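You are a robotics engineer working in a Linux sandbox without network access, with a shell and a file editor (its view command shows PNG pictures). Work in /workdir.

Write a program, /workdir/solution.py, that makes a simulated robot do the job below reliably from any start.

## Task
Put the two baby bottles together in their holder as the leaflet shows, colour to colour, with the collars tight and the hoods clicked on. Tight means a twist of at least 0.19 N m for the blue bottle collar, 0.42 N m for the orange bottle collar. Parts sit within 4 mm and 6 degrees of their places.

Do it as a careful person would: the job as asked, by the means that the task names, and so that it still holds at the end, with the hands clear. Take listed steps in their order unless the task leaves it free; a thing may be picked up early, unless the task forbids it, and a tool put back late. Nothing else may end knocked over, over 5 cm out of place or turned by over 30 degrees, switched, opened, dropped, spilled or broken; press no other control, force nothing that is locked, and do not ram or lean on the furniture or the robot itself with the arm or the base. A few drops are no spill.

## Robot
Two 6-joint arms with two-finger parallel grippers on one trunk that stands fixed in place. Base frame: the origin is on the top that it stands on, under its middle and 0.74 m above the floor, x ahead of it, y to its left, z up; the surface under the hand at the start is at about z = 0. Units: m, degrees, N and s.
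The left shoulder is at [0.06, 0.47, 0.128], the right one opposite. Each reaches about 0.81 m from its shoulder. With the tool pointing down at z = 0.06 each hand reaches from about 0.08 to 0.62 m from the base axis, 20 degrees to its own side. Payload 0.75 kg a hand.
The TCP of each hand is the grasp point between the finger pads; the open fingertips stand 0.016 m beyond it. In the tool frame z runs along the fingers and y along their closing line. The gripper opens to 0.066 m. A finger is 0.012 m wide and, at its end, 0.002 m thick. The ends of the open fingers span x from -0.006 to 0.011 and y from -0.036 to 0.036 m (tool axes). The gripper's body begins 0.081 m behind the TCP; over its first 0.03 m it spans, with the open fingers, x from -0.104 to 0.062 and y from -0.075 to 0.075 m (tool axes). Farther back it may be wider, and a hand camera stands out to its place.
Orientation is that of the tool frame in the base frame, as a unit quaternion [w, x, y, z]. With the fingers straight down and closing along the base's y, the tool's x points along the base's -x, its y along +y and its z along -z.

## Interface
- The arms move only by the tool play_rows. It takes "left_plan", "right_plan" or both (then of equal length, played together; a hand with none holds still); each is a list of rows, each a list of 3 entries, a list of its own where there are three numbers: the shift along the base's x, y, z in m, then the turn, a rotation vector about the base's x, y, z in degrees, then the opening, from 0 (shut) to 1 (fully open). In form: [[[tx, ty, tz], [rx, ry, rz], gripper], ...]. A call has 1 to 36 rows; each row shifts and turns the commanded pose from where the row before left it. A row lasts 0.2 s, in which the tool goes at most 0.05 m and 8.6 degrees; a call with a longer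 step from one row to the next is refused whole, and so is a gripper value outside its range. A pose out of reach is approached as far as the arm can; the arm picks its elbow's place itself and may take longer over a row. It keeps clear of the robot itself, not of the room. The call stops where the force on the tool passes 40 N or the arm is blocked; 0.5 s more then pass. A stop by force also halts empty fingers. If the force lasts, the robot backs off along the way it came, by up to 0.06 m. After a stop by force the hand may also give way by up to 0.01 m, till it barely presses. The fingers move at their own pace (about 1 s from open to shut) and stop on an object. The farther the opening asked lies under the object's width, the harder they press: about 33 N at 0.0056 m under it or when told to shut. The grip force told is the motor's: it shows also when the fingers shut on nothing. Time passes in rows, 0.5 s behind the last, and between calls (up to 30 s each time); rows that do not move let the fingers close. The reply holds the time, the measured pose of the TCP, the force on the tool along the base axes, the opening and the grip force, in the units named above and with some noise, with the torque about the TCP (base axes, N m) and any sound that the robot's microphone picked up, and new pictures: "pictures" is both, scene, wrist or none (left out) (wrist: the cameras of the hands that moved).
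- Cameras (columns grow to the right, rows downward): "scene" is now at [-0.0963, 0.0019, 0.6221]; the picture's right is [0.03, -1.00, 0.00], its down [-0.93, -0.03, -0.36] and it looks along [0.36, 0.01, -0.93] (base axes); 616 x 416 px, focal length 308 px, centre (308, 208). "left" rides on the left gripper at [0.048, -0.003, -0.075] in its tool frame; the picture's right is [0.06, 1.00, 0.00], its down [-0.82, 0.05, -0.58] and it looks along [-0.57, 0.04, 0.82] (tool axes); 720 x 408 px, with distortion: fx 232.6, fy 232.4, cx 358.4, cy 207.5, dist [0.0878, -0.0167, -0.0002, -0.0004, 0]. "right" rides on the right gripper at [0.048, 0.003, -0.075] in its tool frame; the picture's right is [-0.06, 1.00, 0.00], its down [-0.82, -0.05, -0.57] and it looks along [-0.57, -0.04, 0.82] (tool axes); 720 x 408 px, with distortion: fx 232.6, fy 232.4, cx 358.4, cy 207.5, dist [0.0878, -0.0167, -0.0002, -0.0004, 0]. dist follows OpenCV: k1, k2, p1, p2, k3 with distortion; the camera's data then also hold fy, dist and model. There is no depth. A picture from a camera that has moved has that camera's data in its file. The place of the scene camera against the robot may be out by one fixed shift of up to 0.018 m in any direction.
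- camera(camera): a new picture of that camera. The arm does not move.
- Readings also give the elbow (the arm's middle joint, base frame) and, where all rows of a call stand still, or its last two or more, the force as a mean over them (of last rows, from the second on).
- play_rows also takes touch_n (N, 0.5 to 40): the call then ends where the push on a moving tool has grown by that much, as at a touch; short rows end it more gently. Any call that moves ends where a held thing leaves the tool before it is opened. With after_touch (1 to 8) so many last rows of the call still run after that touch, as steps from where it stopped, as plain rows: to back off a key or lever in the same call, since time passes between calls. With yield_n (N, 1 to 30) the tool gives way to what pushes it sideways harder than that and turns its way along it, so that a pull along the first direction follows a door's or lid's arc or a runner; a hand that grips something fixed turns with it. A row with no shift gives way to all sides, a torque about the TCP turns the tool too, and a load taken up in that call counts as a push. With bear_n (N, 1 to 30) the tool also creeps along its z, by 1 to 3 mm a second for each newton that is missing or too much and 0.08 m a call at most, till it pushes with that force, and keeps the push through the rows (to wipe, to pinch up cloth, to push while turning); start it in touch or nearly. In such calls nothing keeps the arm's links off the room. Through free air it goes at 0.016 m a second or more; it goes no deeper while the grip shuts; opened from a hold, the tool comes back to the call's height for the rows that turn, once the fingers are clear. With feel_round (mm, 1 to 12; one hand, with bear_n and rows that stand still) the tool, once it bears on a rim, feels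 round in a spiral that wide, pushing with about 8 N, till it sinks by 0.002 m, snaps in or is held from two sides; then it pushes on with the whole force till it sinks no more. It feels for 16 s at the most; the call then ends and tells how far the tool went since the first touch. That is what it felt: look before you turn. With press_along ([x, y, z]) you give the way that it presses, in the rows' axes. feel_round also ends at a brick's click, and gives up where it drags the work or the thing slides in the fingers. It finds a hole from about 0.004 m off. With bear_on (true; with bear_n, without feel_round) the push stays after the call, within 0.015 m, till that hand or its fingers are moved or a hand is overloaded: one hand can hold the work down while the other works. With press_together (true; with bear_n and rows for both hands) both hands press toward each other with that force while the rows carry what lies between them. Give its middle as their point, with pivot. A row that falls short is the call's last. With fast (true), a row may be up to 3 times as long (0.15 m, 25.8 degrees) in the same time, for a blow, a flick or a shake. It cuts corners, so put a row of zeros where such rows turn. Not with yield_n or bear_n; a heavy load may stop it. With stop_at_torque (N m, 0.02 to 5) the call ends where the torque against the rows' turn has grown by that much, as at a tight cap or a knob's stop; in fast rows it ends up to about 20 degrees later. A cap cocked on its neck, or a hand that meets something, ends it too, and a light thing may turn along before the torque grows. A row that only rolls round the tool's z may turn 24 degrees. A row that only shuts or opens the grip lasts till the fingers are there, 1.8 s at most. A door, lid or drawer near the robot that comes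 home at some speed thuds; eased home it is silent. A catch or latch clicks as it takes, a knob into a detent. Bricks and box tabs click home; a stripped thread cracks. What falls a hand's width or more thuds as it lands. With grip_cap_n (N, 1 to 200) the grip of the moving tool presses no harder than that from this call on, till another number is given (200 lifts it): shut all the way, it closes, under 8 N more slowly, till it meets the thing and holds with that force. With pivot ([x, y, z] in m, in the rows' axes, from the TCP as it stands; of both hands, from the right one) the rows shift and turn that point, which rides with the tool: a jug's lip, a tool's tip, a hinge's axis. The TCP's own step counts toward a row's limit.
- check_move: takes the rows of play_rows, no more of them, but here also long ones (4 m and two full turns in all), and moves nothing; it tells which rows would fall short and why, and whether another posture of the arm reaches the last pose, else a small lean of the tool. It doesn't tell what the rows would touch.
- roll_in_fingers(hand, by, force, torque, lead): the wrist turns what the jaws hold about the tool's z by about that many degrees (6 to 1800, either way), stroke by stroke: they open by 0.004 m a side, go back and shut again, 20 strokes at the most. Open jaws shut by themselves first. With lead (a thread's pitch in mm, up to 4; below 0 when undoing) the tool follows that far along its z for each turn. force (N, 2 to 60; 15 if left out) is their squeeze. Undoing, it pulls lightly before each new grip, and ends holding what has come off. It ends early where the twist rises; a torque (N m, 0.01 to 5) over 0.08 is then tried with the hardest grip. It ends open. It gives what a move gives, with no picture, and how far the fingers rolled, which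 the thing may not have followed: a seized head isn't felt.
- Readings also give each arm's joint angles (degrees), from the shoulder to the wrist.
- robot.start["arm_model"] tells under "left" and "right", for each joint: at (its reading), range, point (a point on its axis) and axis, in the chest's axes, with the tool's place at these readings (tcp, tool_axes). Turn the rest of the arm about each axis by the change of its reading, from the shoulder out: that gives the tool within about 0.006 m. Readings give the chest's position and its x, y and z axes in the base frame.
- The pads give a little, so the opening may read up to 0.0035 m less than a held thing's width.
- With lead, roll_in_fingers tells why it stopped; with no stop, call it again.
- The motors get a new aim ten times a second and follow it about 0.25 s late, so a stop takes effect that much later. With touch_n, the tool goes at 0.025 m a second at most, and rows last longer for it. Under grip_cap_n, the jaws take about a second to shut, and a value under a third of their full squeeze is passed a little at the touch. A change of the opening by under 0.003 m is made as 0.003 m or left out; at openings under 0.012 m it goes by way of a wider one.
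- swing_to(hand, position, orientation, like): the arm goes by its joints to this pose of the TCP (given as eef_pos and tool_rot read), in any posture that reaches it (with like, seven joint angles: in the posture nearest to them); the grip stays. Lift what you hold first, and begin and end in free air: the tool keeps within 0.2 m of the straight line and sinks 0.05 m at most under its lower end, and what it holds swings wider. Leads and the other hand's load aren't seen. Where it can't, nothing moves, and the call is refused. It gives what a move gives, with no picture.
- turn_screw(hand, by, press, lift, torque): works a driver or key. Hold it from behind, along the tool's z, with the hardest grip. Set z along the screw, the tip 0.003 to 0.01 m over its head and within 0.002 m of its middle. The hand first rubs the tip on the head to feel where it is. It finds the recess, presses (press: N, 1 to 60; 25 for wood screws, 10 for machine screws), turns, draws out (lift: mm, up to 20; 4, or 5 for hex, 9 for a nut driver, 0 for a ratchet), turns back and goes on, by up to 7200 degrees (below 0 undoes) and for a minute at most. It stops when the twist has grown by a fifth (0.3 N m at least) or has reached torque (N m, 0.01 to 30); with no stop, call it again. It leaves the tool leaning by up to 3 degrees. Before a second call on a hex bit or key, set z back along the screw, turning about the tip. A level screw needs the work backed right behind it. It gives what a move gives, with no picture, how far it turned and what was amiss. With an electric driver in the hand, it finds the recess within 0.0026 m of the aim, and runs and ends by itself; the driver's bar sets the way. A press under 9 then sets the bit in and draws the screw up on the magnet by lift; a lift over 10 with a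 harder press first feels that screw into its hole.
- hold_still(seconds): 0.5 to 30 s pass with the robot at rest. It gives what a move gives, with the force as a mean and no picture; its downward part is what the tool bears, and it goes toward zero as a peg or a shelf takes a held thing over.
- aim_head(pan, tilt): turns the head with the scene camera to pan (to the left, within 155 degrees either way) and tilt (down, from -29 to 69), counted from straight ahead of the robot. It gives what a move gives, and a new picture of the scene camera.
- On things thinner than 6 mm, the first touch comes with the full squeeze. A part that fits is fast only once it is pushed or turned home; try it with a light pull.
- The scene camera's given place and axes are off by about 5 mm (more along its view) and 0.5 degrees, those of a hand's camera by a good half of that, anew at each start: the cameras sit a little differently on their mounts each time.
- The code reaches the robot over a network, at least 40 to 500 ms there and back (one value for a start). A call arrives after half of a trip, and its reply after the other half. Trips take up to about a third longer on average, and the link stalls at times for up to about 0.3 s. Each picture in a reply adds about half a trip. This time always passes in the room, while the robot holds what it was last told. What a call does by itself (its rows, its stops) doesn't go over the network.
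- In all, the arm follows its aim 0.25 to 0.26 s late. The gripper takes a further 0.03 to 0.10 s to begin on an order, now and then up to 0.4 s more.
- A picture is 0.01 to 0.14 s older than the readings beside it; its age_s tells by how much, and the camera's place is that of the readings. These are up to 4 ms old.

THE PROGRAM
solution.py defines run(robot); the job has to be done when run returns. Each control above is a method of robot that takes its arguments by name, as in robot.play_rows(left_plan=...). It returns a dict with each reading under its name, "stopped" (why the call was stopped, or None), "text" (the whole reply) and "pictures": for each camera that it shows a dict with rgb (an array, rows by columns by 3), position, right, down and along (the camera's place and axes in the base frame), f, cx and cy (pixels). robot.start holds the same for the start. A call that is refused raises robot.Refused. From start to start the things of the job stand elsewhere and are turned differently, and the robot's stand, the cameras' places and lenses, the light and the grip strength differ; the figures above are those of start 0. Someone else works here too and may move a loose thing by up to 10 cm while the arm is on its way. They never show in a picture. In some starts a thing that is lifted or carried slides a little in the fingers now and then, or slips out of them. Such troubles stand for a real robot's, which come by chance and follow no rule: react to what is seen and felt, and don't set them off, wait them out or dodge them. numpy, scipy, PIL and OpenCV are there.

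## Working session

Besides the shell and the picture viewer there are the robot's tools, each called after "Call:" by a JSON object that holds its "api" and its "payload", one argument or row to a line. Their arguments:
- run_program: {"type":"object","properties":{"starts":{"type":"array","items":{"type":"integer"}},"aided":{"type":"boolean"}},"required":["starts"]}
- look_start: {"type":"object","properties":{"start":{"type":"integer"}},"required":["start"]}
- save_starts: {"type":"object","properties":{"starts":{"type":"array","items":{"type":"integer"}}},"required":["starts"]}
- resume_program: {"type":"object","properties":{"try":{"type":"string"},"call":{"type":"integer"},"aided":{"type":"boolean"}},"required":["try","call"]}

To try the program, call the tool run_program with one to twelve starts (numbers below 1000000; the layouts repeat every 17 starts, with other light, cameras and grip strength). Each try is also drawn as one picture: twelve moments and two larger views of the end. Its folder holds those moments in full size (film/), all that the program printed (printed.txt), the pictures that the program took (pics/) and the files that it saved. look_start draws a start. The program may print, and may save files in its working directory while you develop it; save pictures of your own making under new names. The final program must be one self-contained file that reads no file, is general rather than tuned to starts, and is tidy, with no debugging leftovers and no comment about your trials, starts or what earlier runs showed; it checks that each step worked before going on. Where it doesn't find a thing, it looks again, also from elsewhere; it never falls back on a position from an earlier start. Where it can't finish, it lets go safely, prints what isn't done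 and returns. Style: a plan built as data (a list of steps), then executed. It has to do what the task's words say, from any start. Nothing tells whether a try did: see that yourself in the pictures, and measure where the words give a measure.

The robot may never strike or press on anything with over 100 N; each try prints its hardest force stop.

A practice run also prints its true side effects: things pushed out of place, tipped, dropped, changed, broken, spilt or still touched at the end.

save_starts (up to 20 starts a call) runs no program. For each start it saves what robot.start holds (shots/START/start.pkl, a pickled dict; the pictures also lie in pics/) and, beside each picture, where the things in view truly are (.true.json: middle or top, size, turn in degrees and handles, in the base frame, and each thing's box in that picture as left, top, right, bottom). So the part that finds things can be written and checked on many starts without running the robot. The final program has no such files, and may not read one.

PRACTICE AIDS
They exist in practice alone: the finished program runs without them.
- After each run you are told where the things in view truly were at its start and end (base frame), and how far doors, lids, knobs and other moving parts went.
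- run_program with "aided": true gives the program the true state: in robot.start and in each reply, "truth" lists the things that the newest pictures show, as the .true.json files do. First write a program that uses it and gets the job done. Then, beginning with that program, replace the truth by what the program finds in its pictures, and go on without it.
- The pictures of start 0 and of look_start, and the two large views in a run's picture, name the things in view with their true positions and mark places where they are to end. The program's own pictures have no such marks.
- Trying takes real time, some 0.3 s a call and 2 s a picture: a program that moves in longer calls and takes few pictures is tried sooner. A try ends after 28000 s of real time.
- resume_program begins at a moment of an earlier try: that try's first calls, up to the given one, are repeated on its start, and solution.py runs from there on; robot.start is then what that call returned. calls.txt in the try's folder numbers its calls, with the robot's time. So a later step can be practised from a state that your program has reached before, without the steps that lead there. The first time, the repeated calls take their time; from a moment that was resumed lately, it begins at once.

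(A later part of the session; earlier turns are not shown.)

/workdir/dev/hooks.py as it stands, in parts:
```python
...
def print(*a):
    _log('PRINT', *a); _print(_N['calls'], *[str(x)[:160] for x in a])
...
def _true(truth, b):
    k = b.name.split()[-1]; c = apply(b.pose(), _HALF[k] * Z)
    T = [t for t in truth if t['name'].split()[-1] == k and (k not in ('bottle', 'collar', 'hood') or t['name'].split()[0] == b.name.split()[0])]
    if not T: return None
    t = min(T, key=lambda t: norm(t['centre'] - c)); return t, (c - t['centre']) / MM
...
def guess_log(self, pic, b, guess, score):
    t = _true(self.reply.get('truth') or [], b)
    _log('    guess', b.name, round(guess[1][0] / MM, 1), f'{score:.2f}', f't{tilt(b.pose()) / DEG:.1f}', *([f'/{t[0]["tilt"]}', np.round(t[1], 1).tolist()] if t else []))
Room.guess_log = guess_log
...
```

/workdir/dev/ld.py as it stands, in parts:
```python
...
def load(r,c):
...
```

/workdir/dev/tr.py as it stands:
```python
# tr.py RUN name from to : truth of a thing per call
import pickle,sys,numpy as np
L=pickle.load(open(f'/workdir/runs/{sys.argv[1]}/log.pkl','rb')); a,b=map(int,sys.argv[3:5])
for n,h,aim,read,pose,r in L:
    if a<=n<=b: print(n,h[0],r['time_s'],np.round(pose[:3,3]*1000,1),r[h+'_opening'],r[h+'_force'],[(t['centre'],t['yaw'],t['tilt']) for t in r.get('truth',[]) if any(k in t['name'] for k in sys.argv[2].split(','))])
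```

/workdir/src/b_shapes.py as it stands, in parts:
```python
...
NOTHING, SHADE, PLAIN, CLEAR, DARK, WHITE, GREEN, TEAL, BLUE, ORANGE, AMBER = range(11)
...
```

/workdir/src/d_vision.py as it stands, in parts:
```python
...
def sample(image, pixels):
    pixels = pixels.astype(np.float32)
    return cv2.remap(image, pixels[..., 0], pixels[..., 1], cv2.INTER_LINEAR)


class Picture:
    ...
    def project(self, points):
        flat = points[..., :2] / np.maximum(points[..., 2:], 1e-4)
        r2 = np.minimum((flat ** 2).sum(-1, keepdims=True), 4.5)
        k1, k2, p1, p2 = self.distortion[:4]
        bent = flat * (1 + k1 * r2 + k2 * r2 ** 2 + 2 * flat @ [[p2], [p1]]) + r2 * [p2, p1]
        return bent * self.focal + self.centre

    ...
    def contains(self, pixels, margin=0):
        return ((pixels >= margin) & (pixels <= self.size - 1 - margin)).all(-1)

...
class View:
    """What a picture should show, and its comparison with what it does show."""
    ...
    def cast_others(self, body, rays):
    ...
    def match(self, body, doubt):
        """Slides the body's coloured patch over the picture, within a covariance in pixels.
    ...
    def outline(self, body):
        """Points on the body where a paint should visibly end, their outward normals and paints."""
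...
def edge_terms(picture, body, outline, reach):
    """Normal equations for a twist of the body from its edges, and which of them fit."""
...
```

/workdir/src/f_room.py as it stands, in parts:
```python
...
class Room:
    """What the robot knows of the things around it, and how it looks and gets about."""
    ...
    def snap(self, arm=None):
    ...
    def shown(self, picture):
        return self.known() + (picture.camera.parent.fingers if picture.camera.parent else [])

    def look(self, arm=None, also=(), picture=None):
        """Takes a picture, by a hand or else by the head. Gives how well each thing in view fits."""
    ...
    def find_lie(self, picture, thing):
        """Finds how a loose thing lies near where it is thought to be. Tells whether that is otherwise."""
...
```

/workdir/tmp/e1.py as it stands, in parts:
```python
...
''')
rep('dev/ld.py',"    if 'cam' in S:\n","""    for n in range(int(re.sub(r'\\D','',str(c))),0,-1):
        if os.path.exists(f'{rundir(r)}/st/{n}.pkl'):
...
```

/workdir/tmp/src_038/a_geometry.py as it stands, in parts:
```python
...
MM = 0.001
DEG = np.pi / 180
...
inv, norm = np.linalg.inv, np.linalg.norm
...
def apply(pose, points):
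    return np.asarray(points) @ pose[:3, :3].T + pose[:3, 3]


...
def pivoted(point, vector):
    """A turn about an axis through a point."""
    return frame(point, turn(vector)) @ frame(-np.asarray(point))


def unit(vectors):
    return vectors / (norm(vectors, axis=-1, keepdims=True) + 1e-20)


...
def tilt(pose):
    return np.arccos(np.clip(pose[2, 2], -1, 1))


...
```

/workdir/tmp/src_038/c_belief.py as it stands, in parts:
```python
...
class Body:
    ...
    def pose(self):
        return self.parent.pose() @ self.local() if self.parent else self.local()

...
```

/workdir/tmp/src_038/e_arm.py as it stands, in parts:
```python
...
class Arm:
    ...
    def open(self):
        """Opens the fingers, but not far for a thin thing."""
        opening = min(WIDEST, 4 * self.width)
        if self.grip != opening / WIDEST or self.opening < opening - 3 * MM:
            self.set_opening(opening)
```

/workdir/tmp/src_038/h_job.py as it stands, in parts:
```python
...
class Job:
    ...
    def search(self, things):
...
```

```bash
cd /workdir && export OMP_NUM_THREADS=1 OPENBLAS_NUM_THREADS=1 && cat > tmp/e8.py <<'EOF'
exec(open('dev/ld.py').read())
def guess_log(self, pic, b, guess, score):
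    t = _true(self.robot.reply.get('truth') or [], b)
    view=View(pic,self.shown(pic)); o=view.outline(b); f=edge_terms(pic,b,o,2)[2] if len(o[0]) else np.zeros(0,bool); c=o[2]==CLEAR
    m=view.match(b,0.1*np.eye(2)); h=View(self.overview,self.shown(self.overview)).match(b,4*np.eye(2))
    print('   ',guess[2], f'{score:.2f}', f't{tilt(b.pose()) / DEG:.0f}', t and (t[0]["tilt"], np.round(t[1]).tolist()), 'col',f[~c].sum(),(~c).sum(),'clear',f[c].sum(),c.sum(),'ov',m and round(float(m[0]),2),'head',h and (round(float(h[0]),2),h[1]))
Room.guess_log=guess_log
for a in sys.argv[1:]:
    r,c,n=a.split(':')
    job,arm=load(r,int(c)); thing=job.things[n.replace('_',' ')]; pic=job.room.snap(arm); thing.doubtful=True
    print(a); job.room.find_lie(pic,thing)
EOF
python3 tmp/e8.py 038_start25:47:blue_bottle 038_start28:179:orange_bottle 037_start18:150:blue_teat 038_start28:90:blue_bottle
```

```text
038_start25:47:blue_bottle
    0 0.47 t90 (90, [-15.0, 36.0, -0.0]) col 63 63 clear 7 68 ov 0.89 head (0.8, array([0., 0.]))
    0.12 0.47 t90 (90, [-16.0, 37.0, 1.0]) col 65 65 clear 6 70 ov 0.9 head (0.78, array([0., 0.]))
    0.05 0.48 t90 (90, [-15.0, 36.0, -0.0]) col 63 63 clear 7 68 ov 0.89 head (0.82, array([0., 0.]))
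    0.05 0.48 t90 (90, [5.0, -0.0, -0.0]) col 61 62 clear 10 70 ov 0.9 head (0.81, array([0., 0.]))
    0.05 0.23 t90 (90, [14.0, 7.0, -0.0]) col 28 59 clear 15 66 ov 0.66 head (0.67, array([-1.,  2.]))
    0.05 0.05 t90 (90, [-7.0, -8.0, -0.0]) col 11 63 clear 0 54 ov 0.55 head (0.51, array([ 1., -1.]))
    0.05 0.07 t180 (90, [26.0, -2.0, 30.0]) col 8 51 clear 8 54 ov 0.43 head (0.08, array([-4.,  0.]))
    0.05 0.05 t0 (90, [-8.0, 10.0, 30.0]) col 6 69 clear 11 67 ov 0.42 head (0.19, array([-1., -1.]))
038_start28:179:orange_bottle
    0 0.69 t90 (90, [7.0, 39.0, -0.0]) col 64 64 clear 27 53 ov 0.88 head (0.75, array([-1.,  0.]))
    0.12 0.67 t91 (90, [7.0, 39.0, -1.0]) col 65 65 clear 25 52 ov 0.88 head (0.76, array([-1.,  0.]))
    0.05 0.69 t90 (90, [7.0, 39.0, -0.0]) col 64 64 clear 27 53 ov 0.88 head (0.75, array([-1.,  0.]))
    0.05 0.47 t90 (90, [4.0, -2.0, -0.0]) col 61 64 clear 14 75 ov 0.87 head (0.77, array([-1.,  0.]))
    0.17 0.52 t94 (90, [3.0, 45.0, 9.0]) col 59 67 clear 3 36 ov 0.87 head (0.78, array([2., 1.]))
    0.17 0.36 t81 (90, [5.0, 2.0, -2.0]) col 47 62 clear 11 69 ov 0.81 head (0.76, array([0., 0.]))
    0.17 0.27 t82 (90, [4.0, 37.0, -1.0]) col 32 65 clear 10 55 ov 0.78 head (0.69, array([0., 0.]))
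    0.17 0.22 t98 (90, [3.0, -2.0, 8.0]) col 33 62 clear 7 81 ov 0.8 head (0.73, array([1., 1.]))
    0.05 0.09 t90 (90, [-6.0, -3.0, -0.0]) col 15 63 clear 1 54 ov 0.66 head (0.59, array([ 0., -1.]))
    0.17 0.20 t63 (90, [10.0, 22.0, -8.0]) col 25 63 clear 6 53 ov 0.75 head (0.53, array([-2.,  0.]))
    0.17 0.13 t120 (90, [-7.0, -8.0, 16.0]) col 18 64 clear 5 62 ov 0.7 head (0.47, array([0., 0.]))
    0.17 0.14 t118 (90, [4.0, 48.0, 16.0]) col 25 60 clear 2 50 ov 0.57 head (0.64, array([0., 0.]))
    0.17 0.06 t60 (90, [4.0, 12.0, -6.0]) col 12 56 clear 1 56 ov 0.55 head (0.61, array([0., 0.]))
    0.05 0.09 t90 (90, [13.0, 30.0, -0.0]) col 12 66 clear 8 54 ov 0.54 head (0.46, array([ 0., -2.]))
    0.05 0.05 t180 (90, [28.0, -11.0, 30.0]) col 5 53 clear 10 56 ov 0.38 head (0.0, array([0., 0.]))
037_start18:150:blue_teat
    0 0.11 t111 (33, [7.0, -1.0, -12.0]) col 10 63 clear 0 0 ov 0.67 head (0.84, array([0., 0.]))
    0.12 0.22 t99 (33, [5.0, 2.0, -8.0]) col 20 68 clear 0 0 ov 0.76 head (0.82, array([1., 0.]))
    0.05 0.61 t111 (33, [5.0, -16.0, -12.0]) col 38 55 clear 0 0 ov 0.88 head (0.76, array([-1.,  1.]))
    0.05 0.58 t111 (33, [1.0, -17.0, -12.0]) col 40 60 clear 0 0 ov 0.87 head (0.68, array([-2.,  0.]))
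    0.17 0.93 t144 (33, [5.0, -12.0, -19.0]) col 55 55 clear 0 0 ov 0.93 head (0.82, array([0., 0.]))
    0.17 0.87 t18 (33, [0.0, -2.0, 4.0]) col 56 59 clear 0 0 ov 0.92 head (0.85, array([0., 0.]))
    0.17 0.91 t18 (33, [-2.0, -3.0, 4.0]) col 61 61 clear 0 0 ov 0.91 head (0.82, array([0., 0.]))
    0.17 0.90 t36 (33, [-3.0, -1.0, -0.0]) col 55 56 clear 0 0 ov 0.92 head (0.83, array([0., 0.]))
    0.17 0.92 t151 (33, [1.0, -13.0, -21.0]) col 56 56 clear 0 0 ov 0.92 head (0.78, array([-1.,  0.]))
    0.05 0.49 t0 (33, [1.0, -10.0, -5.0]) col 35 60 clear 0 0 ov 0.85 head (0.81, array([-2., -1.]))
    0.17 0.93 t137 (33, [-0.0, -15.0, -18.0]) col 55 55 clear 0 0 ov 0.93 head (0.74, array([-1.,  0.]))
    0.17 0.84 t39 (33, [4.0, 0.0, -1.0]) col 56 60 clear 0 0 ov 0.9 head (0.83, array([0., 1.]))
    0.17 0.93 t149 (33, [5.0, -12.0, -21.0]) col 57 57 clear 0 0 ov 0.93 head (0.81, array([0., 0.]))
    0.17 0.88 t142 (33, [6.0, -11.0, -19.0]) col 52 54 clear 0 0 ov 0.92 head (0.83, array([0., 0.]))
    0.17 0.91 t38 (33, [-5.0, -1.0, 0.0]) col 61 61 clear 0 0 ov 0.91 head (0.8, array([0., 0.]))
    0.05 0.42 t111 (33, [7.0, -12.0, -12.0]) col 30 61 clear 0 0 ov 0.85 head (0.77, array([0., 0.]))
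    0.17 0.70 t157 (33, [-4.0, -8.0, -18.0]) col 46 59 clear 0 0 ov 0.9 head (0.79, array([ 0., -1.]))
    0.17 0.78 t126 (33, [8.0, -11.0, -13.0]) col 49 57 clear 0 0 ov 0.91 head (0.81, array([0., 0.]))
    0.05 0.46 t111 (33, [-2.0, -14.0, -12.0]) col 37 66 clear 0 0 ov 0.83 head (0.65, array([-1.,  0.]))
038_start28:90:blue_bottle
    0 0.23 t0 (12, [6.0, 3.0, -10.0]) col 28 47 clear 3 19 ov 0.5 head (0.55, array([-2., -1.]))
    0.12 0.18 t8 (12, [6.0, 2.0, -10.0]) col 26 53 clear 4 22 ov 0.45 head (0.43, array([-4., -2.]))
    0.17 0.36 t19 (12, [4.0, -6.0, -0.0]) col 24 29 clear 1 16 ov 0.64 head (0.65, array([0., 0.]))
    0.17 0.40 t162 (12, [4.0, 9.0, 39.0]) col 28 30 clear 4 21 ov 0.64 head (0.67, array([0., 0.]))
    0.17 0.20 t1 (12, [3.0, 4.0, 0.0]) col 22 50 clear 16 47 ov 0.52 head (0.58, array([-1.,  0.]))
    0.17 0.23 t178 (12, [4.0, 4.0, 41.0]) col 32 47 clear 4 39 ov 0.54 head (0.6, array([-1.,  0.]))
    0.05 0.30 t0 (12, [5.0, -2.0, -9.0]) col 21 47 clear 15 17 ov 0.54 head (0.55, array([-4., -2.]))
    0.05 0.19 t180 (12, [18.0, -23.0, -9.0]) col 16 28 clear 5 25 ov 0.48 head (0.01, array([ 0., -1.]))
    0.17 0.09 t141 (12, [12.0, 9.0, 27.0]) col 19 33 clear 3 38 ov 0.28 head (0.6, array([0., 2.]))
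    0.17 0.02 t40 (12, [-10.0, -9.0, -3.0]) col 7 56 clear 3 43 ov 0.23 head (0.58, array([-1.,  2.]))
    0.17 0.11 t20 (12, [-3.0, 9.0, -5.0]) col 17 60 clear 20 64 ov 0.37 head (0.44, array([0., 0.]))
    0.17 0.11 t163 (12, [10.0, -0.0, 33.0]) col 24 61 clear 7 45 ov 0.37 head (0.47, array([-2.,  0.]))
```

```bash
cd /workdir && rm -f tmp/m.png && python3 - <<'EOF'
import pickle,cv2,numpy as np,glob
ims=[]
for r,c in (('038_start25',47),('038_start28',179),('038_start27',365),('037_start20',191)):
    S=pickle.load(open(glob.glob(f'runs/{r}')[0]+f'/st/{c}.pkl','rb'))
    ims.append(cv2.imdecode(S['data']['rgb'],1)[:,:,::-1])
cv2.imwrite('tmp/m.png',np.vstack([np.hstack(ims[:2]),np.hstack(ims[2:])]))
EOF
cat src/b_shapes.py | sed -n 1,97p
```

```text
# ---------------------------------------------------------------- shapes

NOTHING, SHADE, PLAIN, CLEAR, DARK, WHITE, GREEN, TEAL, BLUE, ORANGE, AMBER = range(11)


def turned(profile, paint, x=0, sides=40):
    """Rings of a solid of revolution; the (r, z) profile runs anticlockwise."""
    r, z = np.array(profile, float).T[:, :, None]
    angle = np.arange(sides) * 2 * np.pi / sides
    rings = np.stack([x + r * np.cos(angle), r * np.sin(angle), z + 0 * angle], -1)
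    return rings, paint


def bar(sections, paint):
    """Rings of a solid through four-cornered sections, closed at both ends."""
    sections = np.array(sections, float)
    first, last = [np.tile(end.mean(0), (1, 4, 1)) for end in sections[[0, -1]]]
    return np.concatenate([first, sections, last]), paint


def strap(sections, half_width, paint, way=1):
    """A bar of even width in y; each section is (outer x, outer z, inner x, inner z)."""
    w = half_width
    corners = [[(a, -w, b), (c, -w, d), (c, w, d), (a, w, b)] for a, b, c, d in sections]
    return bar(np.array(corners) * (way, way, 1), paint)


class Shape:
    """Closed, painted surfaces of four-sided faces, and the tilts at which they lie when fallen over."""

    def __init__(self, *solids, lies=()):
        self.solids, self.lies = solids, np.radians(lies)
        points, faces, across, paints = [], [], [], []
        for rings, paint in solids:
            at = sum(map(len, points)) + np.arange(rings[..., 0].size).reshape(rings.shape[:2])
            beside, above = np.roll(at, -1, 1), np.roll(at, -1, 0)
            points.append(rings.reshape(-1, 3) * MM)
            faces.append(np.stack([at, beside, np.roll(above, -1, 1), above], -1).reshape(-1, 4))
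            across.append(np.stack([np.roll(at, 1, 0), beside, above, np.roll(at, 1, 1)], -1).reshape(-1, 4))
            paints.append(np.broadcast_to(paint, at.T.shape).T.ravel())
        self.points, self.faces, self.across, self.paints = map(np.concatenate, (points, faces, across, paints))
        corners = self.points[self.faces]
        self.normals = unit(np.cross(corners[:, 2] - corners[:, 0], corners[:, 3] - corners[:, 1]))
        self.colour = self.paints.max()
        self.coloured = self.points[np.unique(self.faces[self.paints == self.colour])]
        self.middle = (self.points.min(0) + self.points.max(0)) / 2
        self.radius = norm(self.points - self.middle, axis=1).max()

    @cached_property
    def cloud(self):
        """Points all over the surface."""
        cloud = []
        for a, b, c, d in self.points[self.faces]:
            across, along = [int(norm(side) / (8 * MM)) + 2 for side in (b - a, d - a)]
            cloud.append(np.linspace(np.linspace(a, b, across), np.linspace(d, c, across), along).reshape(-1, 3))
        cloud = np.concatenate(cloud)
        return cloud[np.unique(np.round(cloud / (4 * MM)), axis=0, return_index=True)[1]]

    def squashed(self, direction, share):
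        squash = np.eye(3) - (1 - share) * np.outer(direction, direction)
        return Shape(*[(rings @ squash, paint) for rings, paint in self.solids])


def bottle_shape(colour):
    profile = [(0, 0), (26.9, 0), (26.9, 69.9), (26.9, 86.3), (26.9, 91), (19, 99), (19, 115), (0, 115)]
    return Shape(turned(profile, [PLAIN, CLEAR, colour] + [PLAIN] * 5), lies=[90, 180])


def collar_shape(colour):
    profile = [(20, 0), (25.1, 0), (25.1, 10.8), (21.1, 10.8), (21.1, 16.9), (15.4, 16.9), (15.4, 13.5), (20, 13.5)]
    return Shape(turned(profile, [colour] * 5 + [SHADE] * 3), lies=[90, 180])


def hood_shape(colour):
    profile = [(0, 0), (24.7, 0), (24.7, 25.2), (20.5, 36), (18.4, 42), (15, 44), (0, 44)]
    return Shape(turned(profile, colour), lies=[90, 112, 180])


def finger_shape(side):
    sections = [(26, -33, 5, 36, -80), (22, -23, 5, 28, -50), (16.7, -15, 3.5, 16.4, -25), (8.4, -1.5, 0.05, 1.9, 16)]
    corners = [[(x, side * y, z) for x, y in ((near, gap), (near, gap + thick), (far, gap + thick), (far, gap))][::side]
               for near, far, gap, thick, z in sections]
    return Shape(bar(corners, [PLAIN] * 3 + [DARK, DARK, PLAIN]))


HANDLE = [(24, 5.8, 24, 0), (45.9, 5.8, 43.2, 0), (57, -6.7, 50.2, -8.2), (56.5, -35.4, 50.3, -34.4),
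          (51.4, -44.1, 45.2, -42.1)]
RING_SHAPE = Shape(turned([(20.4, 0), (25.9, 0), (25.9, 5.8), (20.4, 5.8)], ORANGE),
                   *[strap(HANDLE, 8.7, ORANGE, way) for way in (1, -1)], lies=[69, 180])
TEAT_SHAPE = Shape(turned([(0, 0), (13.6, 0), (13.6, 5.1), (19, 5.1), (19, 6.7), (15, 6.7), (15.7, 12), (13, 23),
                           (7.5, 27.8), (5, 30), (5.8, 37.4), (4, 41.1), (0, 41.1)], AMBER), lies=[111])
HOLDER_SHAPE = Shape(strap([(-114.6, 5, -114.6, 0), (114.6, 5, 114.6, 0)], 42.1, [[PLAIN]] * 3 + [[WHITE]]),
                     *[turned([(28.5, 5), (31.7, 5), (31.7, 28.6), (28.5, 28.6)], GREEN, x) for x in (-60, 60)])
MUG_SHAPE = Shape(turned([(0, 0), (40, 0), (40, 96), (0, 96)], [TEAL, TEAL, PLAIN, PLAIN]))
LEAFLET_SHAPE = Shape(strap([(0, 2, 2, 0), (191, 265, 193, 263)], 210, WHITE))
```

View /workdir/tmp/m.png

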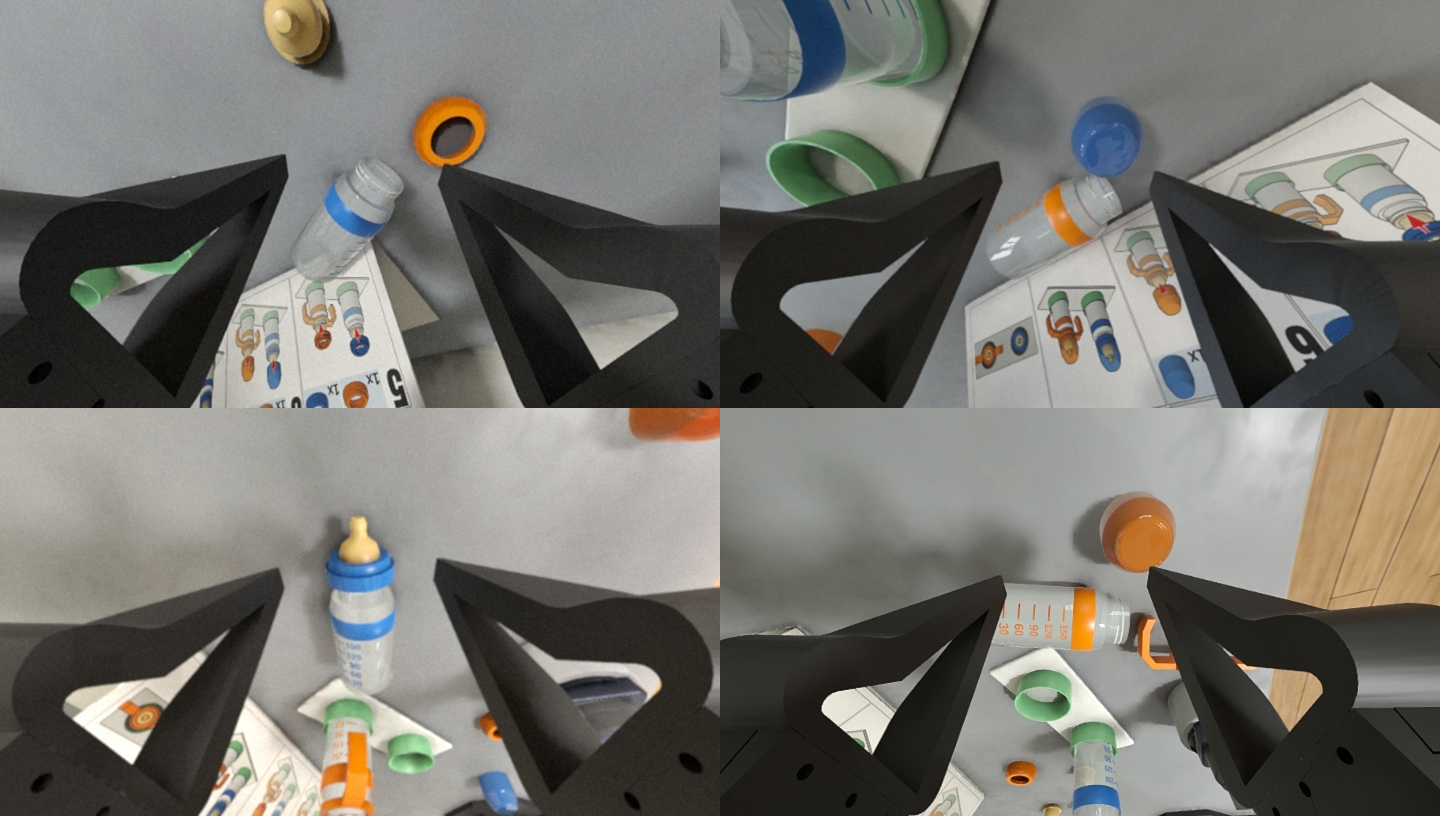

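```bash
cd /workdir && export OMP_NUM_THREADS=1 OPENBLAS_NUM_THREADS=1 && grep -n "def _true" -A16 dev/hooks.py && cat > tmp/e9.py <<'EOF'
# collect hand pictures with a lying, loose bottle
exec(open('dev/ld.py').read())
_log=lambda *a:None
out=[]
for d in sorted(glob.glob('runs/02[8-9]*')+glob.glob('runs/03*')):
    if not os.path.exists(d+'/log.txt'): continue
    txt=open(d+'/log.txt').read()
    if not re.search(r'examined \w+ bottle [\d.]+ \[(np.float64\()?(8|9)\d',txt): continue
    for f in sorted(glob.glob(d+'/st/*.pkl')):
        c=os.path.basename(f)[:-4]
        if not c.isdigit(): continue
        S=pickle.load(open(f,'rb'))
        if S.get('cam') not in('left','right') or not S.get('truth'): continue
        for t in S['truth']:
            if t['name'].endswith('bottle') and abs(t.get('tilt',0)-90)<3: out.append((d[5:],int(c),t['name']))
pickle.dump(sorted(out),open('tmp/lying.pkl','wb'))
from collections import defaultdict
g=defaultdict(list)
for r,c,n in sorted(out): g[r,n].append(c)
for k,v in g.items(): print(k,v)
EOF
python3 tmp/e9.py
```

```text
17:def _true(truth, b):
18-    k = b.name.split()[-1]; c = apply(b.pose(), _HALF[k] * Z)
19-    T = [t for t in truth if t['name'].split()[-1] == k and (k not in ('bottle', 'collar', 'hood') or t['name'].split()[0] == b.name.split()[0])]
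20-    if not T: return None
21-    t = min(T, key=lambda t: norm(t['centre'] - c)); return t, (c - t['centre']) / MM
22-def _short(n): return ''.join(w[0] for w in n.split()[:-1]) + n.split()[-1][:4]
23-def _bodies(room):
24-    B = {'head': room.head, 'leaflet': room.leaflet, **room.things}
25-    for a in room.arms: B.update({a.hand + 'cam': a.camera, a.hand + 'grasp': a.grasp, a.hand + 'f0': a.fingers[0], a.hand + 'f1': a.fingers[1]})
26-    return B
27-def _state(room):
28-    B = _bodies(room); names = {id(b): n for n, b in B.items()}; names.update({id(a): 'ARM' + a.hand for a in room.arms}); names[id(None)] = None
29-    return dict(mean=room.belief.mean.copy(), cov=room.belief.cov.copy(),
30-                bodies={n: (names[id(b.parent)], b.base.copy(), b.known, b.at, 1) for n, b in B.items()}, doubtful=[n for n, b in B.items() if b.doubtful],
31-                arms={a.hand: dict({k: v for k, v in vars(a).items() if isinstance(v, (np.ndarray, float, bool, int))}, held=names[id(a.held)]) for a in room.arms})
32-def _restore(room, S):
33-    B = _bodies(room); B.update({'ARM' + a.hand: a for a in room.arms}); B[None] = None
('028_start1', 'blue baby bottle') [44, 48, 51]
('028_start2', 'orange baby bottle') [73, 77, 80]
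('035_start33', 'blue baby bottle') [49, 54, 57]
('037_start17', 'orange baby bottle') [81, 86, 89]
('037_start20', 'orange baby bottle') [181, 184, 191, 196, 202, 206]
('037_start21', 'orange baby bottle') [79, 84, 87]
('038_start25', 'blue baby bottle') [47, 52, 55]
('038_start27', 'blue baby bottle') [287, 295, 301, 304, 333, 338, 343, 346, 352, 355, 365, 370, 375, 378, 407, 412, 422, 425, 431, 434, 444, 449, 454, 457]
('038_start28', 'orange baby bottle') [153, 156, 158, 172, 179, 184, 187]
```

```bash
cd /workdir && export OMP_NUM_THREADS=1 OPENBLAS_NUM_THREADS=1 && cat > tmp/e10.py <<'EOF'
exec(open('dev/ld.py').read())
_log=lambda *a:None
Room.report=lambda *a:None
def flanks(view,pose,z0,z1):
    pic=view.picture
    side=unit(np.cross(pose[:3,2],pose[:3,3]-view.eye))
    axis=apply(pose,np.linspace(z0,z1,14)[:,None]*MM*Z)
    res=[]
    for s in (1,-1):
        pts=axis[:,None]+s*side*np.arange(22,33.1,1)[:,None]*MM
        px=pic.project(apply(view.to_camera,pts))
        l=sample(pic.channels,px)[...,0]
        rays=pic.rays(px[:,[0,-1]]); d,p=view.cast_others(None,rays)
        ok=pic.contains(px).all(1)&(p!=DARK).reshape(-1,2).all(1)&(d>0.12).reshape(-1,2).all(1)
        g=(l[:,3:]-l[:,:-3])[ok]
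        res.append(round(float(abs(np.median(g,0)).max()),1) if ok.sum()>3 else None)
    return res
def neck(view,pose):
    pic=view.picture
    side=unit(np.cross(pose[:3,2],pose[:3,3]-view.eye))
    pts=apply(pose,np.arange(100,119)[:,None]*MM*Z)[:,None]+side*np.arange(-18,18.1,1)[:,None]*MM
    px=pic.project(apply(view.to_camera,pts))
    ch=sample(pic.channels,px); l=ch[...,0]
    return round(float(np.median(abs(l[2:]-l[:-2]))),1)
for r,c,n in pickle.load(open('tmp/lying.pkl','rb')):
    try: job,arm=load(r,c)
    except Exception as e: print(r,c,'ERR',e); continue
    b=job.things[n.replace(' baby','')]
    if not b.known or b.parent or abs(tilt(b.pose())/DEG-90)>5: continue
    pic=job.room.snap(arm); fit=job.room.look(arm,picture=pic).get(b,0)
    if fit<0.6: continue
    t=_true(job.robot.reply['truth'],b)[0]
    p=b.pose(); q=p@pivoted(0.078*Z,np.pi*X)
    if norm(apply(q,0.0575*Z)-t['centre'])<norm(apply(p,0.0575*Z)-t['centre']): p,q=q,p
    view=View(pic,[x for x in job.room.shown(pic) if x is not b])
    print(r,c,'true',flanks(view,p,3,35),flanks(view,p,3,58),neck(view,p),' false',flanks(view,q,3,35),flanks(view,q,3,58),neck(view,q))
EOF
python3 tmp/e10.py
```

```text
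028_start1 44 true [43.7, 20.5] [42.4, 15.8] 7.3  false [3.5, 2.5] [1.3, 2.1] 1.5
028_start1 48 true [50.0, 28.6] [46.5, 18.2] 5.8  false [None, None] [5.7, 4.1] 4.5
028_start1 51 true [82.1, 32.6] [62.5, 28.7] 3.5  false [15.9, None] [8.6, 3.9] 1.1
028_start2 73 true [24.9, 16.8] [27.6, 14.6] 7.8  false [1.6, 3.2] [2.0, 3.0] 1.2
028_start2 77 true [20.1, 19.5] [27.2, 8.9] 4.9  false [None, None] [4.5, 3.2] 3.3
028_start2 80 true [23.7, 10.6] [17.5, 8.3] 4.2  false [1.8, 2.9] [4.3, 4.4] 1.4
035_start33 49 true [17.9, 23.9] [12.6, 36.9] 4.5  false [8.1, 1.1] [3.1, 1.4] 1.7
035_start33 54 true [11.0, 29.9] [6.9, 40.7] 5.0  false [None, None] [1.7, 2.9] 4.9
035_start33 57 true [49.1, 63.1] [26.4, 52.3] 3.7  false [5.9, 1.9] [5.6, 2.7] 0.9
037_start17 81 true [43.7, 16.8] [15.2, 15.2] 9.3  false [0.9, 5.0] [1.5, 4.6] 1.0
037_start17 86 true [50.7, 12.8] [68.2, 11.6] 5.7  false [2.1, 12.6] [2.4, 8.5] 1.3
037_start17 89 true [60.0, 8.0] [83.7, 10.5] 5.0  false [1.4, 2.7] [1.7, 1.7] 1.2
037_start20 191 true [48.4, 17.1] [45.1, 9.2] 5.9  false [73.7, 2.0] [48.9, 4.0] 1.3
037_start20 196 true [28.1, 53.6] [24.2, 57.7] 7.2  false [21.7, 11.2] [6.4, 10.1] 1.6
037_start20 202 true [35.6, 49.3] [28.4, 64.4] 6.3  false [1.6, 2.9] [3.9, 2.6] 1.3
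037_start20 206 true [72.3, 57.7] [71.2, 86.6] 4.2  false [3.7, 4.9] [3.5, 3.9] 1.3
037_start21 79 true [30.0, 20.3] [31.9, 18.4] 4.6  false [1.1, 12.5] [1.6, 4.2] 3.4
037_start21 84 true [18.5, 26.1] [25.9, 43.7] 6.4  false [None, 6.2] [5.3, 2.5] 2.7
037_start21 87 true [36.8, 37.3] [28.8, 23.2] 4.7  false [3.9, 2.3] [4.2, 4.4] 1.1
038_start25 47 true [21.4, 53.0] [16.2, 46.4] 7.7  false [7.4, 1.8] [8.7, 2.9] 2.4
038_start25 52 true [13.6, 23.5] [7.5, 27.2] 6.6  false [2.6, 2.3] [3.1, 2.7] 2.3
038_start25 55 true [20.6, None] [11.2, 39.3] 4.8  false [2.9, 1.8] [2.1, 1.4] 2.2
038_start27 301 true [24.9, 31.8] [24.0, 30.2] 5.0  false [4.9, 3.7] [19.9, 5.6] 3.2
038_start27 304 true [49.5, 31.3] [55.3, 52.0] 5.3  false [7.0, 7.9] [12.5, 6.1] 4.1
038_start27 343 true [51.8, 16.5] [45.3, 18.4] 3.2  false [9.5, 11.4] [16.1, 15.3] 4.2
038_start27 346 true [100.2, 56.2] [79.4, 41.2] 6.2  false [8.1, 11.0] [22.0, 28.7] 3.5
038_start27 365 true [14.5, 14.5] [21.8, 13.3] 5.7  false [5.0, 15.1] [7.9, 10.8] 5.7
038_start27 375 true [29.3, 20.6] [22.7, 15.9] 5.5  false [None, None] [17.2, 17.3] 4.7
038_start27 378 true [39.1, 24.4] [29.1, 15.9] 7.4  false [None, None] [None, None] 1.9
038_start27 407 true [44.2, 29.7] [45.5, 34.0] 5.9  false [9.9, 6.7] [26.4, 17.9] 3.9
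038_start27 412 true [40.5, 39.4] [41.9, 52.1] 6.5  false [16.5, None] [37.9, 19.2] 4.0
038_start27 422 true [17.2, 15.9] [16.6, 20.1] 7.2  false [16.3, 8.8] [22.9, 16.3] 2.2
038_start27 425 true [66.1, 49.8] [29.6, 53.3] 7.0  false [55.2, 2.5] [34.3, 14.1] 2.3
038_start27 444 true [33.2, 24.5] [44.5, 20.7] 3.9  false [5.5, 14.2] [14.0, 11.0] 7.9
038_start27 449 true [20.0, 27.7] [33.8, 25.0] 8.3  false [5.3, 11.0] [7.2, 9.7] 4.1
038_start27 454 true [28.0, 23.4] [30.1, 21.7] 4.9  false [None, None] [None, None] 3.5
038_start27 457 true [43.8, 36.2] [40.2, 25.4] 13.0  false [None, None] [None, None] 2.0
038_start28 179 true [7.5, 20.5] [7.2, 23.8] 6.4  false [64.5, 4.9] [67.8, 3.8] 1.2
038_start28 184 true [16.4, 46.6] [17.1, 47.7] 4.9  false [6.7, 1.2] [5.9, 2.8] 1.2
038_start28 187 true [17.8, 48.6] [17.6, 55.4] 3.7  false [17.5, None] [18.9, None] 1.4
```

```bash
cd /workdir && grep -n -E "Trying|examined|confirm|offer|STEP|step" runs/038_start27/log.txt | awk -F: '{ $1=""; print }' | awk '$1>=150 && $1<=300' | cut -c1-170; python3 dev/tr.py 038_start27 "blue bottle collar" 195 290 | cut -c1-120 | awk 'NR%2==0' | head -40
```

```text
 161 STEP 4 fit blue teat pics 38 t 317 cpu 24.33
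 169 examined blue teat 1 [np.float64(0.1)]
 171 offer blue teat 0.003493 left pitch 0 goal None 0
 199 confirm blue teat [-0.027, 0.134, -0.122] 0.2225
 199 STEP 5 fit orange teat pics 46 t 407.1 cpu 35.17
 201 offer orange teat 0.09284 right pitch 10 goal None 0
 226 confirm orange teat [0.1, 1.0, 0.5] 0.3444
 226 STEP 6 fit blue collar pics 53 t 461.8 cpu 42.12
 228 offer blue collar 2.366 right pitch 20 goal None 0
 249 PRINT Trying to fit the blue collar  dev drop
 269 STEP 6 fit blue collar pics 57 t 563.4 cpu 44.46
 269 PRINT Trying to fit the blue collar  a hand is not free
 281 STEP 6 fit blue collar pics 57 t 591.8 cpu 44.75
 287 examined blue bottle 0 [np.float64(0.1)]
 288 PRINT Trying to fit the blue collar  the blue bottle is not in its place
 289 STEP 1 fit blue bottle pics 59 t 615.1 cpu 46.91
 295 examined blue collar 0 [np.float64(90.0)]
 297 offer blue bottle 3.276 right pitch 80 goal [0.12, -0.12] 0
196 l 401.7 [180.2 106.8 141.1] 0.0239 [2.1, -8.4, 3.9] [([0.116, -0.345, 0.009], 56.0, 0)]
199 l 407.1 [180.8 106.2 191.1] 0.0659 [2.2, -5.7, 0.9] [([0.116, -0.345, 0.009], 56.0, 0)]
203 r 414.5 [ 300.7 -431.   268.5] 0.0657 [0.2, -0.3, -0.2] [([0.116, -0.345, 0.009], 56.0, 0)]
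206 r 423.2 [  61.4 -139.3   77.7] 0.0657 [0.5, 1.5, 1.5] [([0.116, -0.345, 0.009], 56.0, 0)]
209 r 427.9 [  60.8 -135.9   26.6] 0.0657 [0.2, -0.2, 1.6] [([0.116, -0.345, 0.009], 56.0, 0)]
211 r 433.8 [  61.6 -134.    27.1] 0.0241 [0.0, -0.3, -0.1] [([0.116, -0.345, 0.009], 56.0, 0)]
214 r 440.5 [225.1 -28.6 159.9] 0.0241 [1.4, 3.2, 1.7] [([0.116, -0.345, 0.009], 56.0, 0)]
219 r 449.1 [235.2   9.1 153.3] 0.0241 [-3.0, -6.7, -2.7] [([0.116, -0.345, 0.009], 56.0, 0)]
222 r 454.5 [236.6  10.2 142.9] 0.0241 [0.8, 3.5, 8.4] [([0.116, -0.345, 0.009], 56.0, 0)]
224 r 458.5 [236.1  10.3 143.3] 0.0657 [0.6, 1.2, -0.2] [([0.116, -0.345, 0.009], 56.0, 0)]
227 r 469.1 [ 299.8 -430.3  267.9] 0.0657 [0.5, -0.3, -0.1] [([0.116, -0.345, 0.009], 56.0, 0)]
231 r 475.5 [ 124.3 -332.8   77.5] 0.0657 [2.0, 2.4, -2.1] [([0.116, -0.345, 0.009], 56.0, 0)]
234 r 480.1 [ 119.7 -341.7   22.7] 0.0657 [1.7, 2.8, -1.9] [([0.116, -0.345, 0.009], 56.0, 0)]
237 r 483.4 [ 119.3 -342.1   18.9] 0.0657 [-0.8, -1.5, -2.1] [([0.116, -0.345, 0.009], 56.0, 0)]
239 r 487.6 [ 119.  -341.3   59.2] 0.049 [-0.6, -2.3, -5.3] [([0.116, -0.344, 0.049], 55.0, 0)]
243 r 500.1 [175.7 105.6 190.2] 0.049 [-1.4, -11.8, -3.3] [([0.178, 0.112, 0.181], -127.0, 0)]
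246 r 504.7 [175.8 108.6 145.9] 0.049 [1.5, 4.6, -3.2] [([0.178, 0.114, 0.136], -126.0, 0)]
248 r 507.6 [176.5 108.4 149.3] 0.0659 [1.6, 9.3, -1.0] [([0.178, 0.114, 0.127], -127.0, 0)]
250 l 513.0 [299.2 430.7 267.5] 0.0659 [0.2, 0.5, 0.3] [([0.179, 0.115, 0.127], -127.0, 0)]
251 r 515.3 [174.1 107.9 191.2] 0.0163 [-0.6, -2.1, -0.2] [([0.179, 0.115, 0.158], -127.0, 2)]
254 r 531.2 [120.9 -43.4 196.3] 0.0163 [0.1, 1.1, 3.9] [([0.119, -0.033, 0.163], -78.0, 2)]
257 r 533.9 [121.7 -19.8 144.9] 0.0173 [-1.2, -5.1, 5.7] [([0.116, -0.01, 0.123], -80.0, 9)]
259 r 537.6 [122.1 -36.1 143.9] 0.0175 [-1.0, -3.0, 3.4] [([0.121, -0.025, 0.121], -114.0, 2)]
261 r 547.4 [122.9 -32.2 145. ] 0.0276 [-1.0, -5.6, -0.9] [([0.124, -0.034, 0.122], 20.0, 6)]
263 r 550.8 [ 93.  -88.9 144.8] 0.0276 [6.1, 8.7, 25.8] [([0.094, -0.09, 0.122], 24.0, 5)]
265 r 554.6 [ 91.8 -86.7 145.2] 0.0276 [-0.4, -0.3, 6.8] [([0.093, -0.087, 0.122], 24.0, 4)]
267 r 560.3 [141.  -83.7 145.2] 0.0276 [-0.3, -1.7, 0.9] [([0.14, -0.085, 0.121], 15.0, 1)]
269 r 563.4 [ 235.1 -114.9  153.2] 0.0198 [0.5, 1.4, 6.5] [([0.23, -0.114, 0.118], 9.0, 27)]
270 r 566.9 [ 234.  -114.   153.9] 0.019 [0.0, 2.1, 7.2] [([0.228, -0.113, 0.119], 10.0, 26)]
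272 r 570.1 [ 233.3 -114.2  189.8] 0.0106 [-0.1, -1.3, -3.6] [([0.23, -0.114, 0.147], 11.0, 2)]
276 r 578.7 [126.3 -24.7 154.1] 0.0104 [-0.1, 0.1, 6.0] [([0.127, -0.019, 0.121], -118.0, 19)]
278 l 586.2 [299.2 430.7 267.5] 0.0659 [1.1, -0.4, 0.3] [([0.117, -0.084, 0.027], -91.0, 90)]
279 r 587.0 [ 96.3 -77.5  68.8] 0.0 [0.0, 0.5, 3.2] [([0.117, -0.084, 0.027], -91.0, 90)]
281 r 591.8 [ 95.6 -79.6 122.4] 0.0655 [0.0, 1.6, -3.1] [([0.117, -0.084, 0.027], -91.0, 90)]
285 l 600.4 [299.2 430.7 267.6] 0.0659 [0.7, -0.1, -0.8] [([0.117, -0.084, 0.027], -91.0, 90)]
288 l 611.5 [299.5 428.7 266.6] 0.0659 [-0.8, -0.4, -4.4] [([0.117, -0.084, 0.027], -91.0, 90)]
289 r 615.1 [ 299.9 -430.7  268.8] 0.0655 [1.9, 0.2, 1.4] [([0.117, -0.084, 0.027], -91.0, 90)]
```

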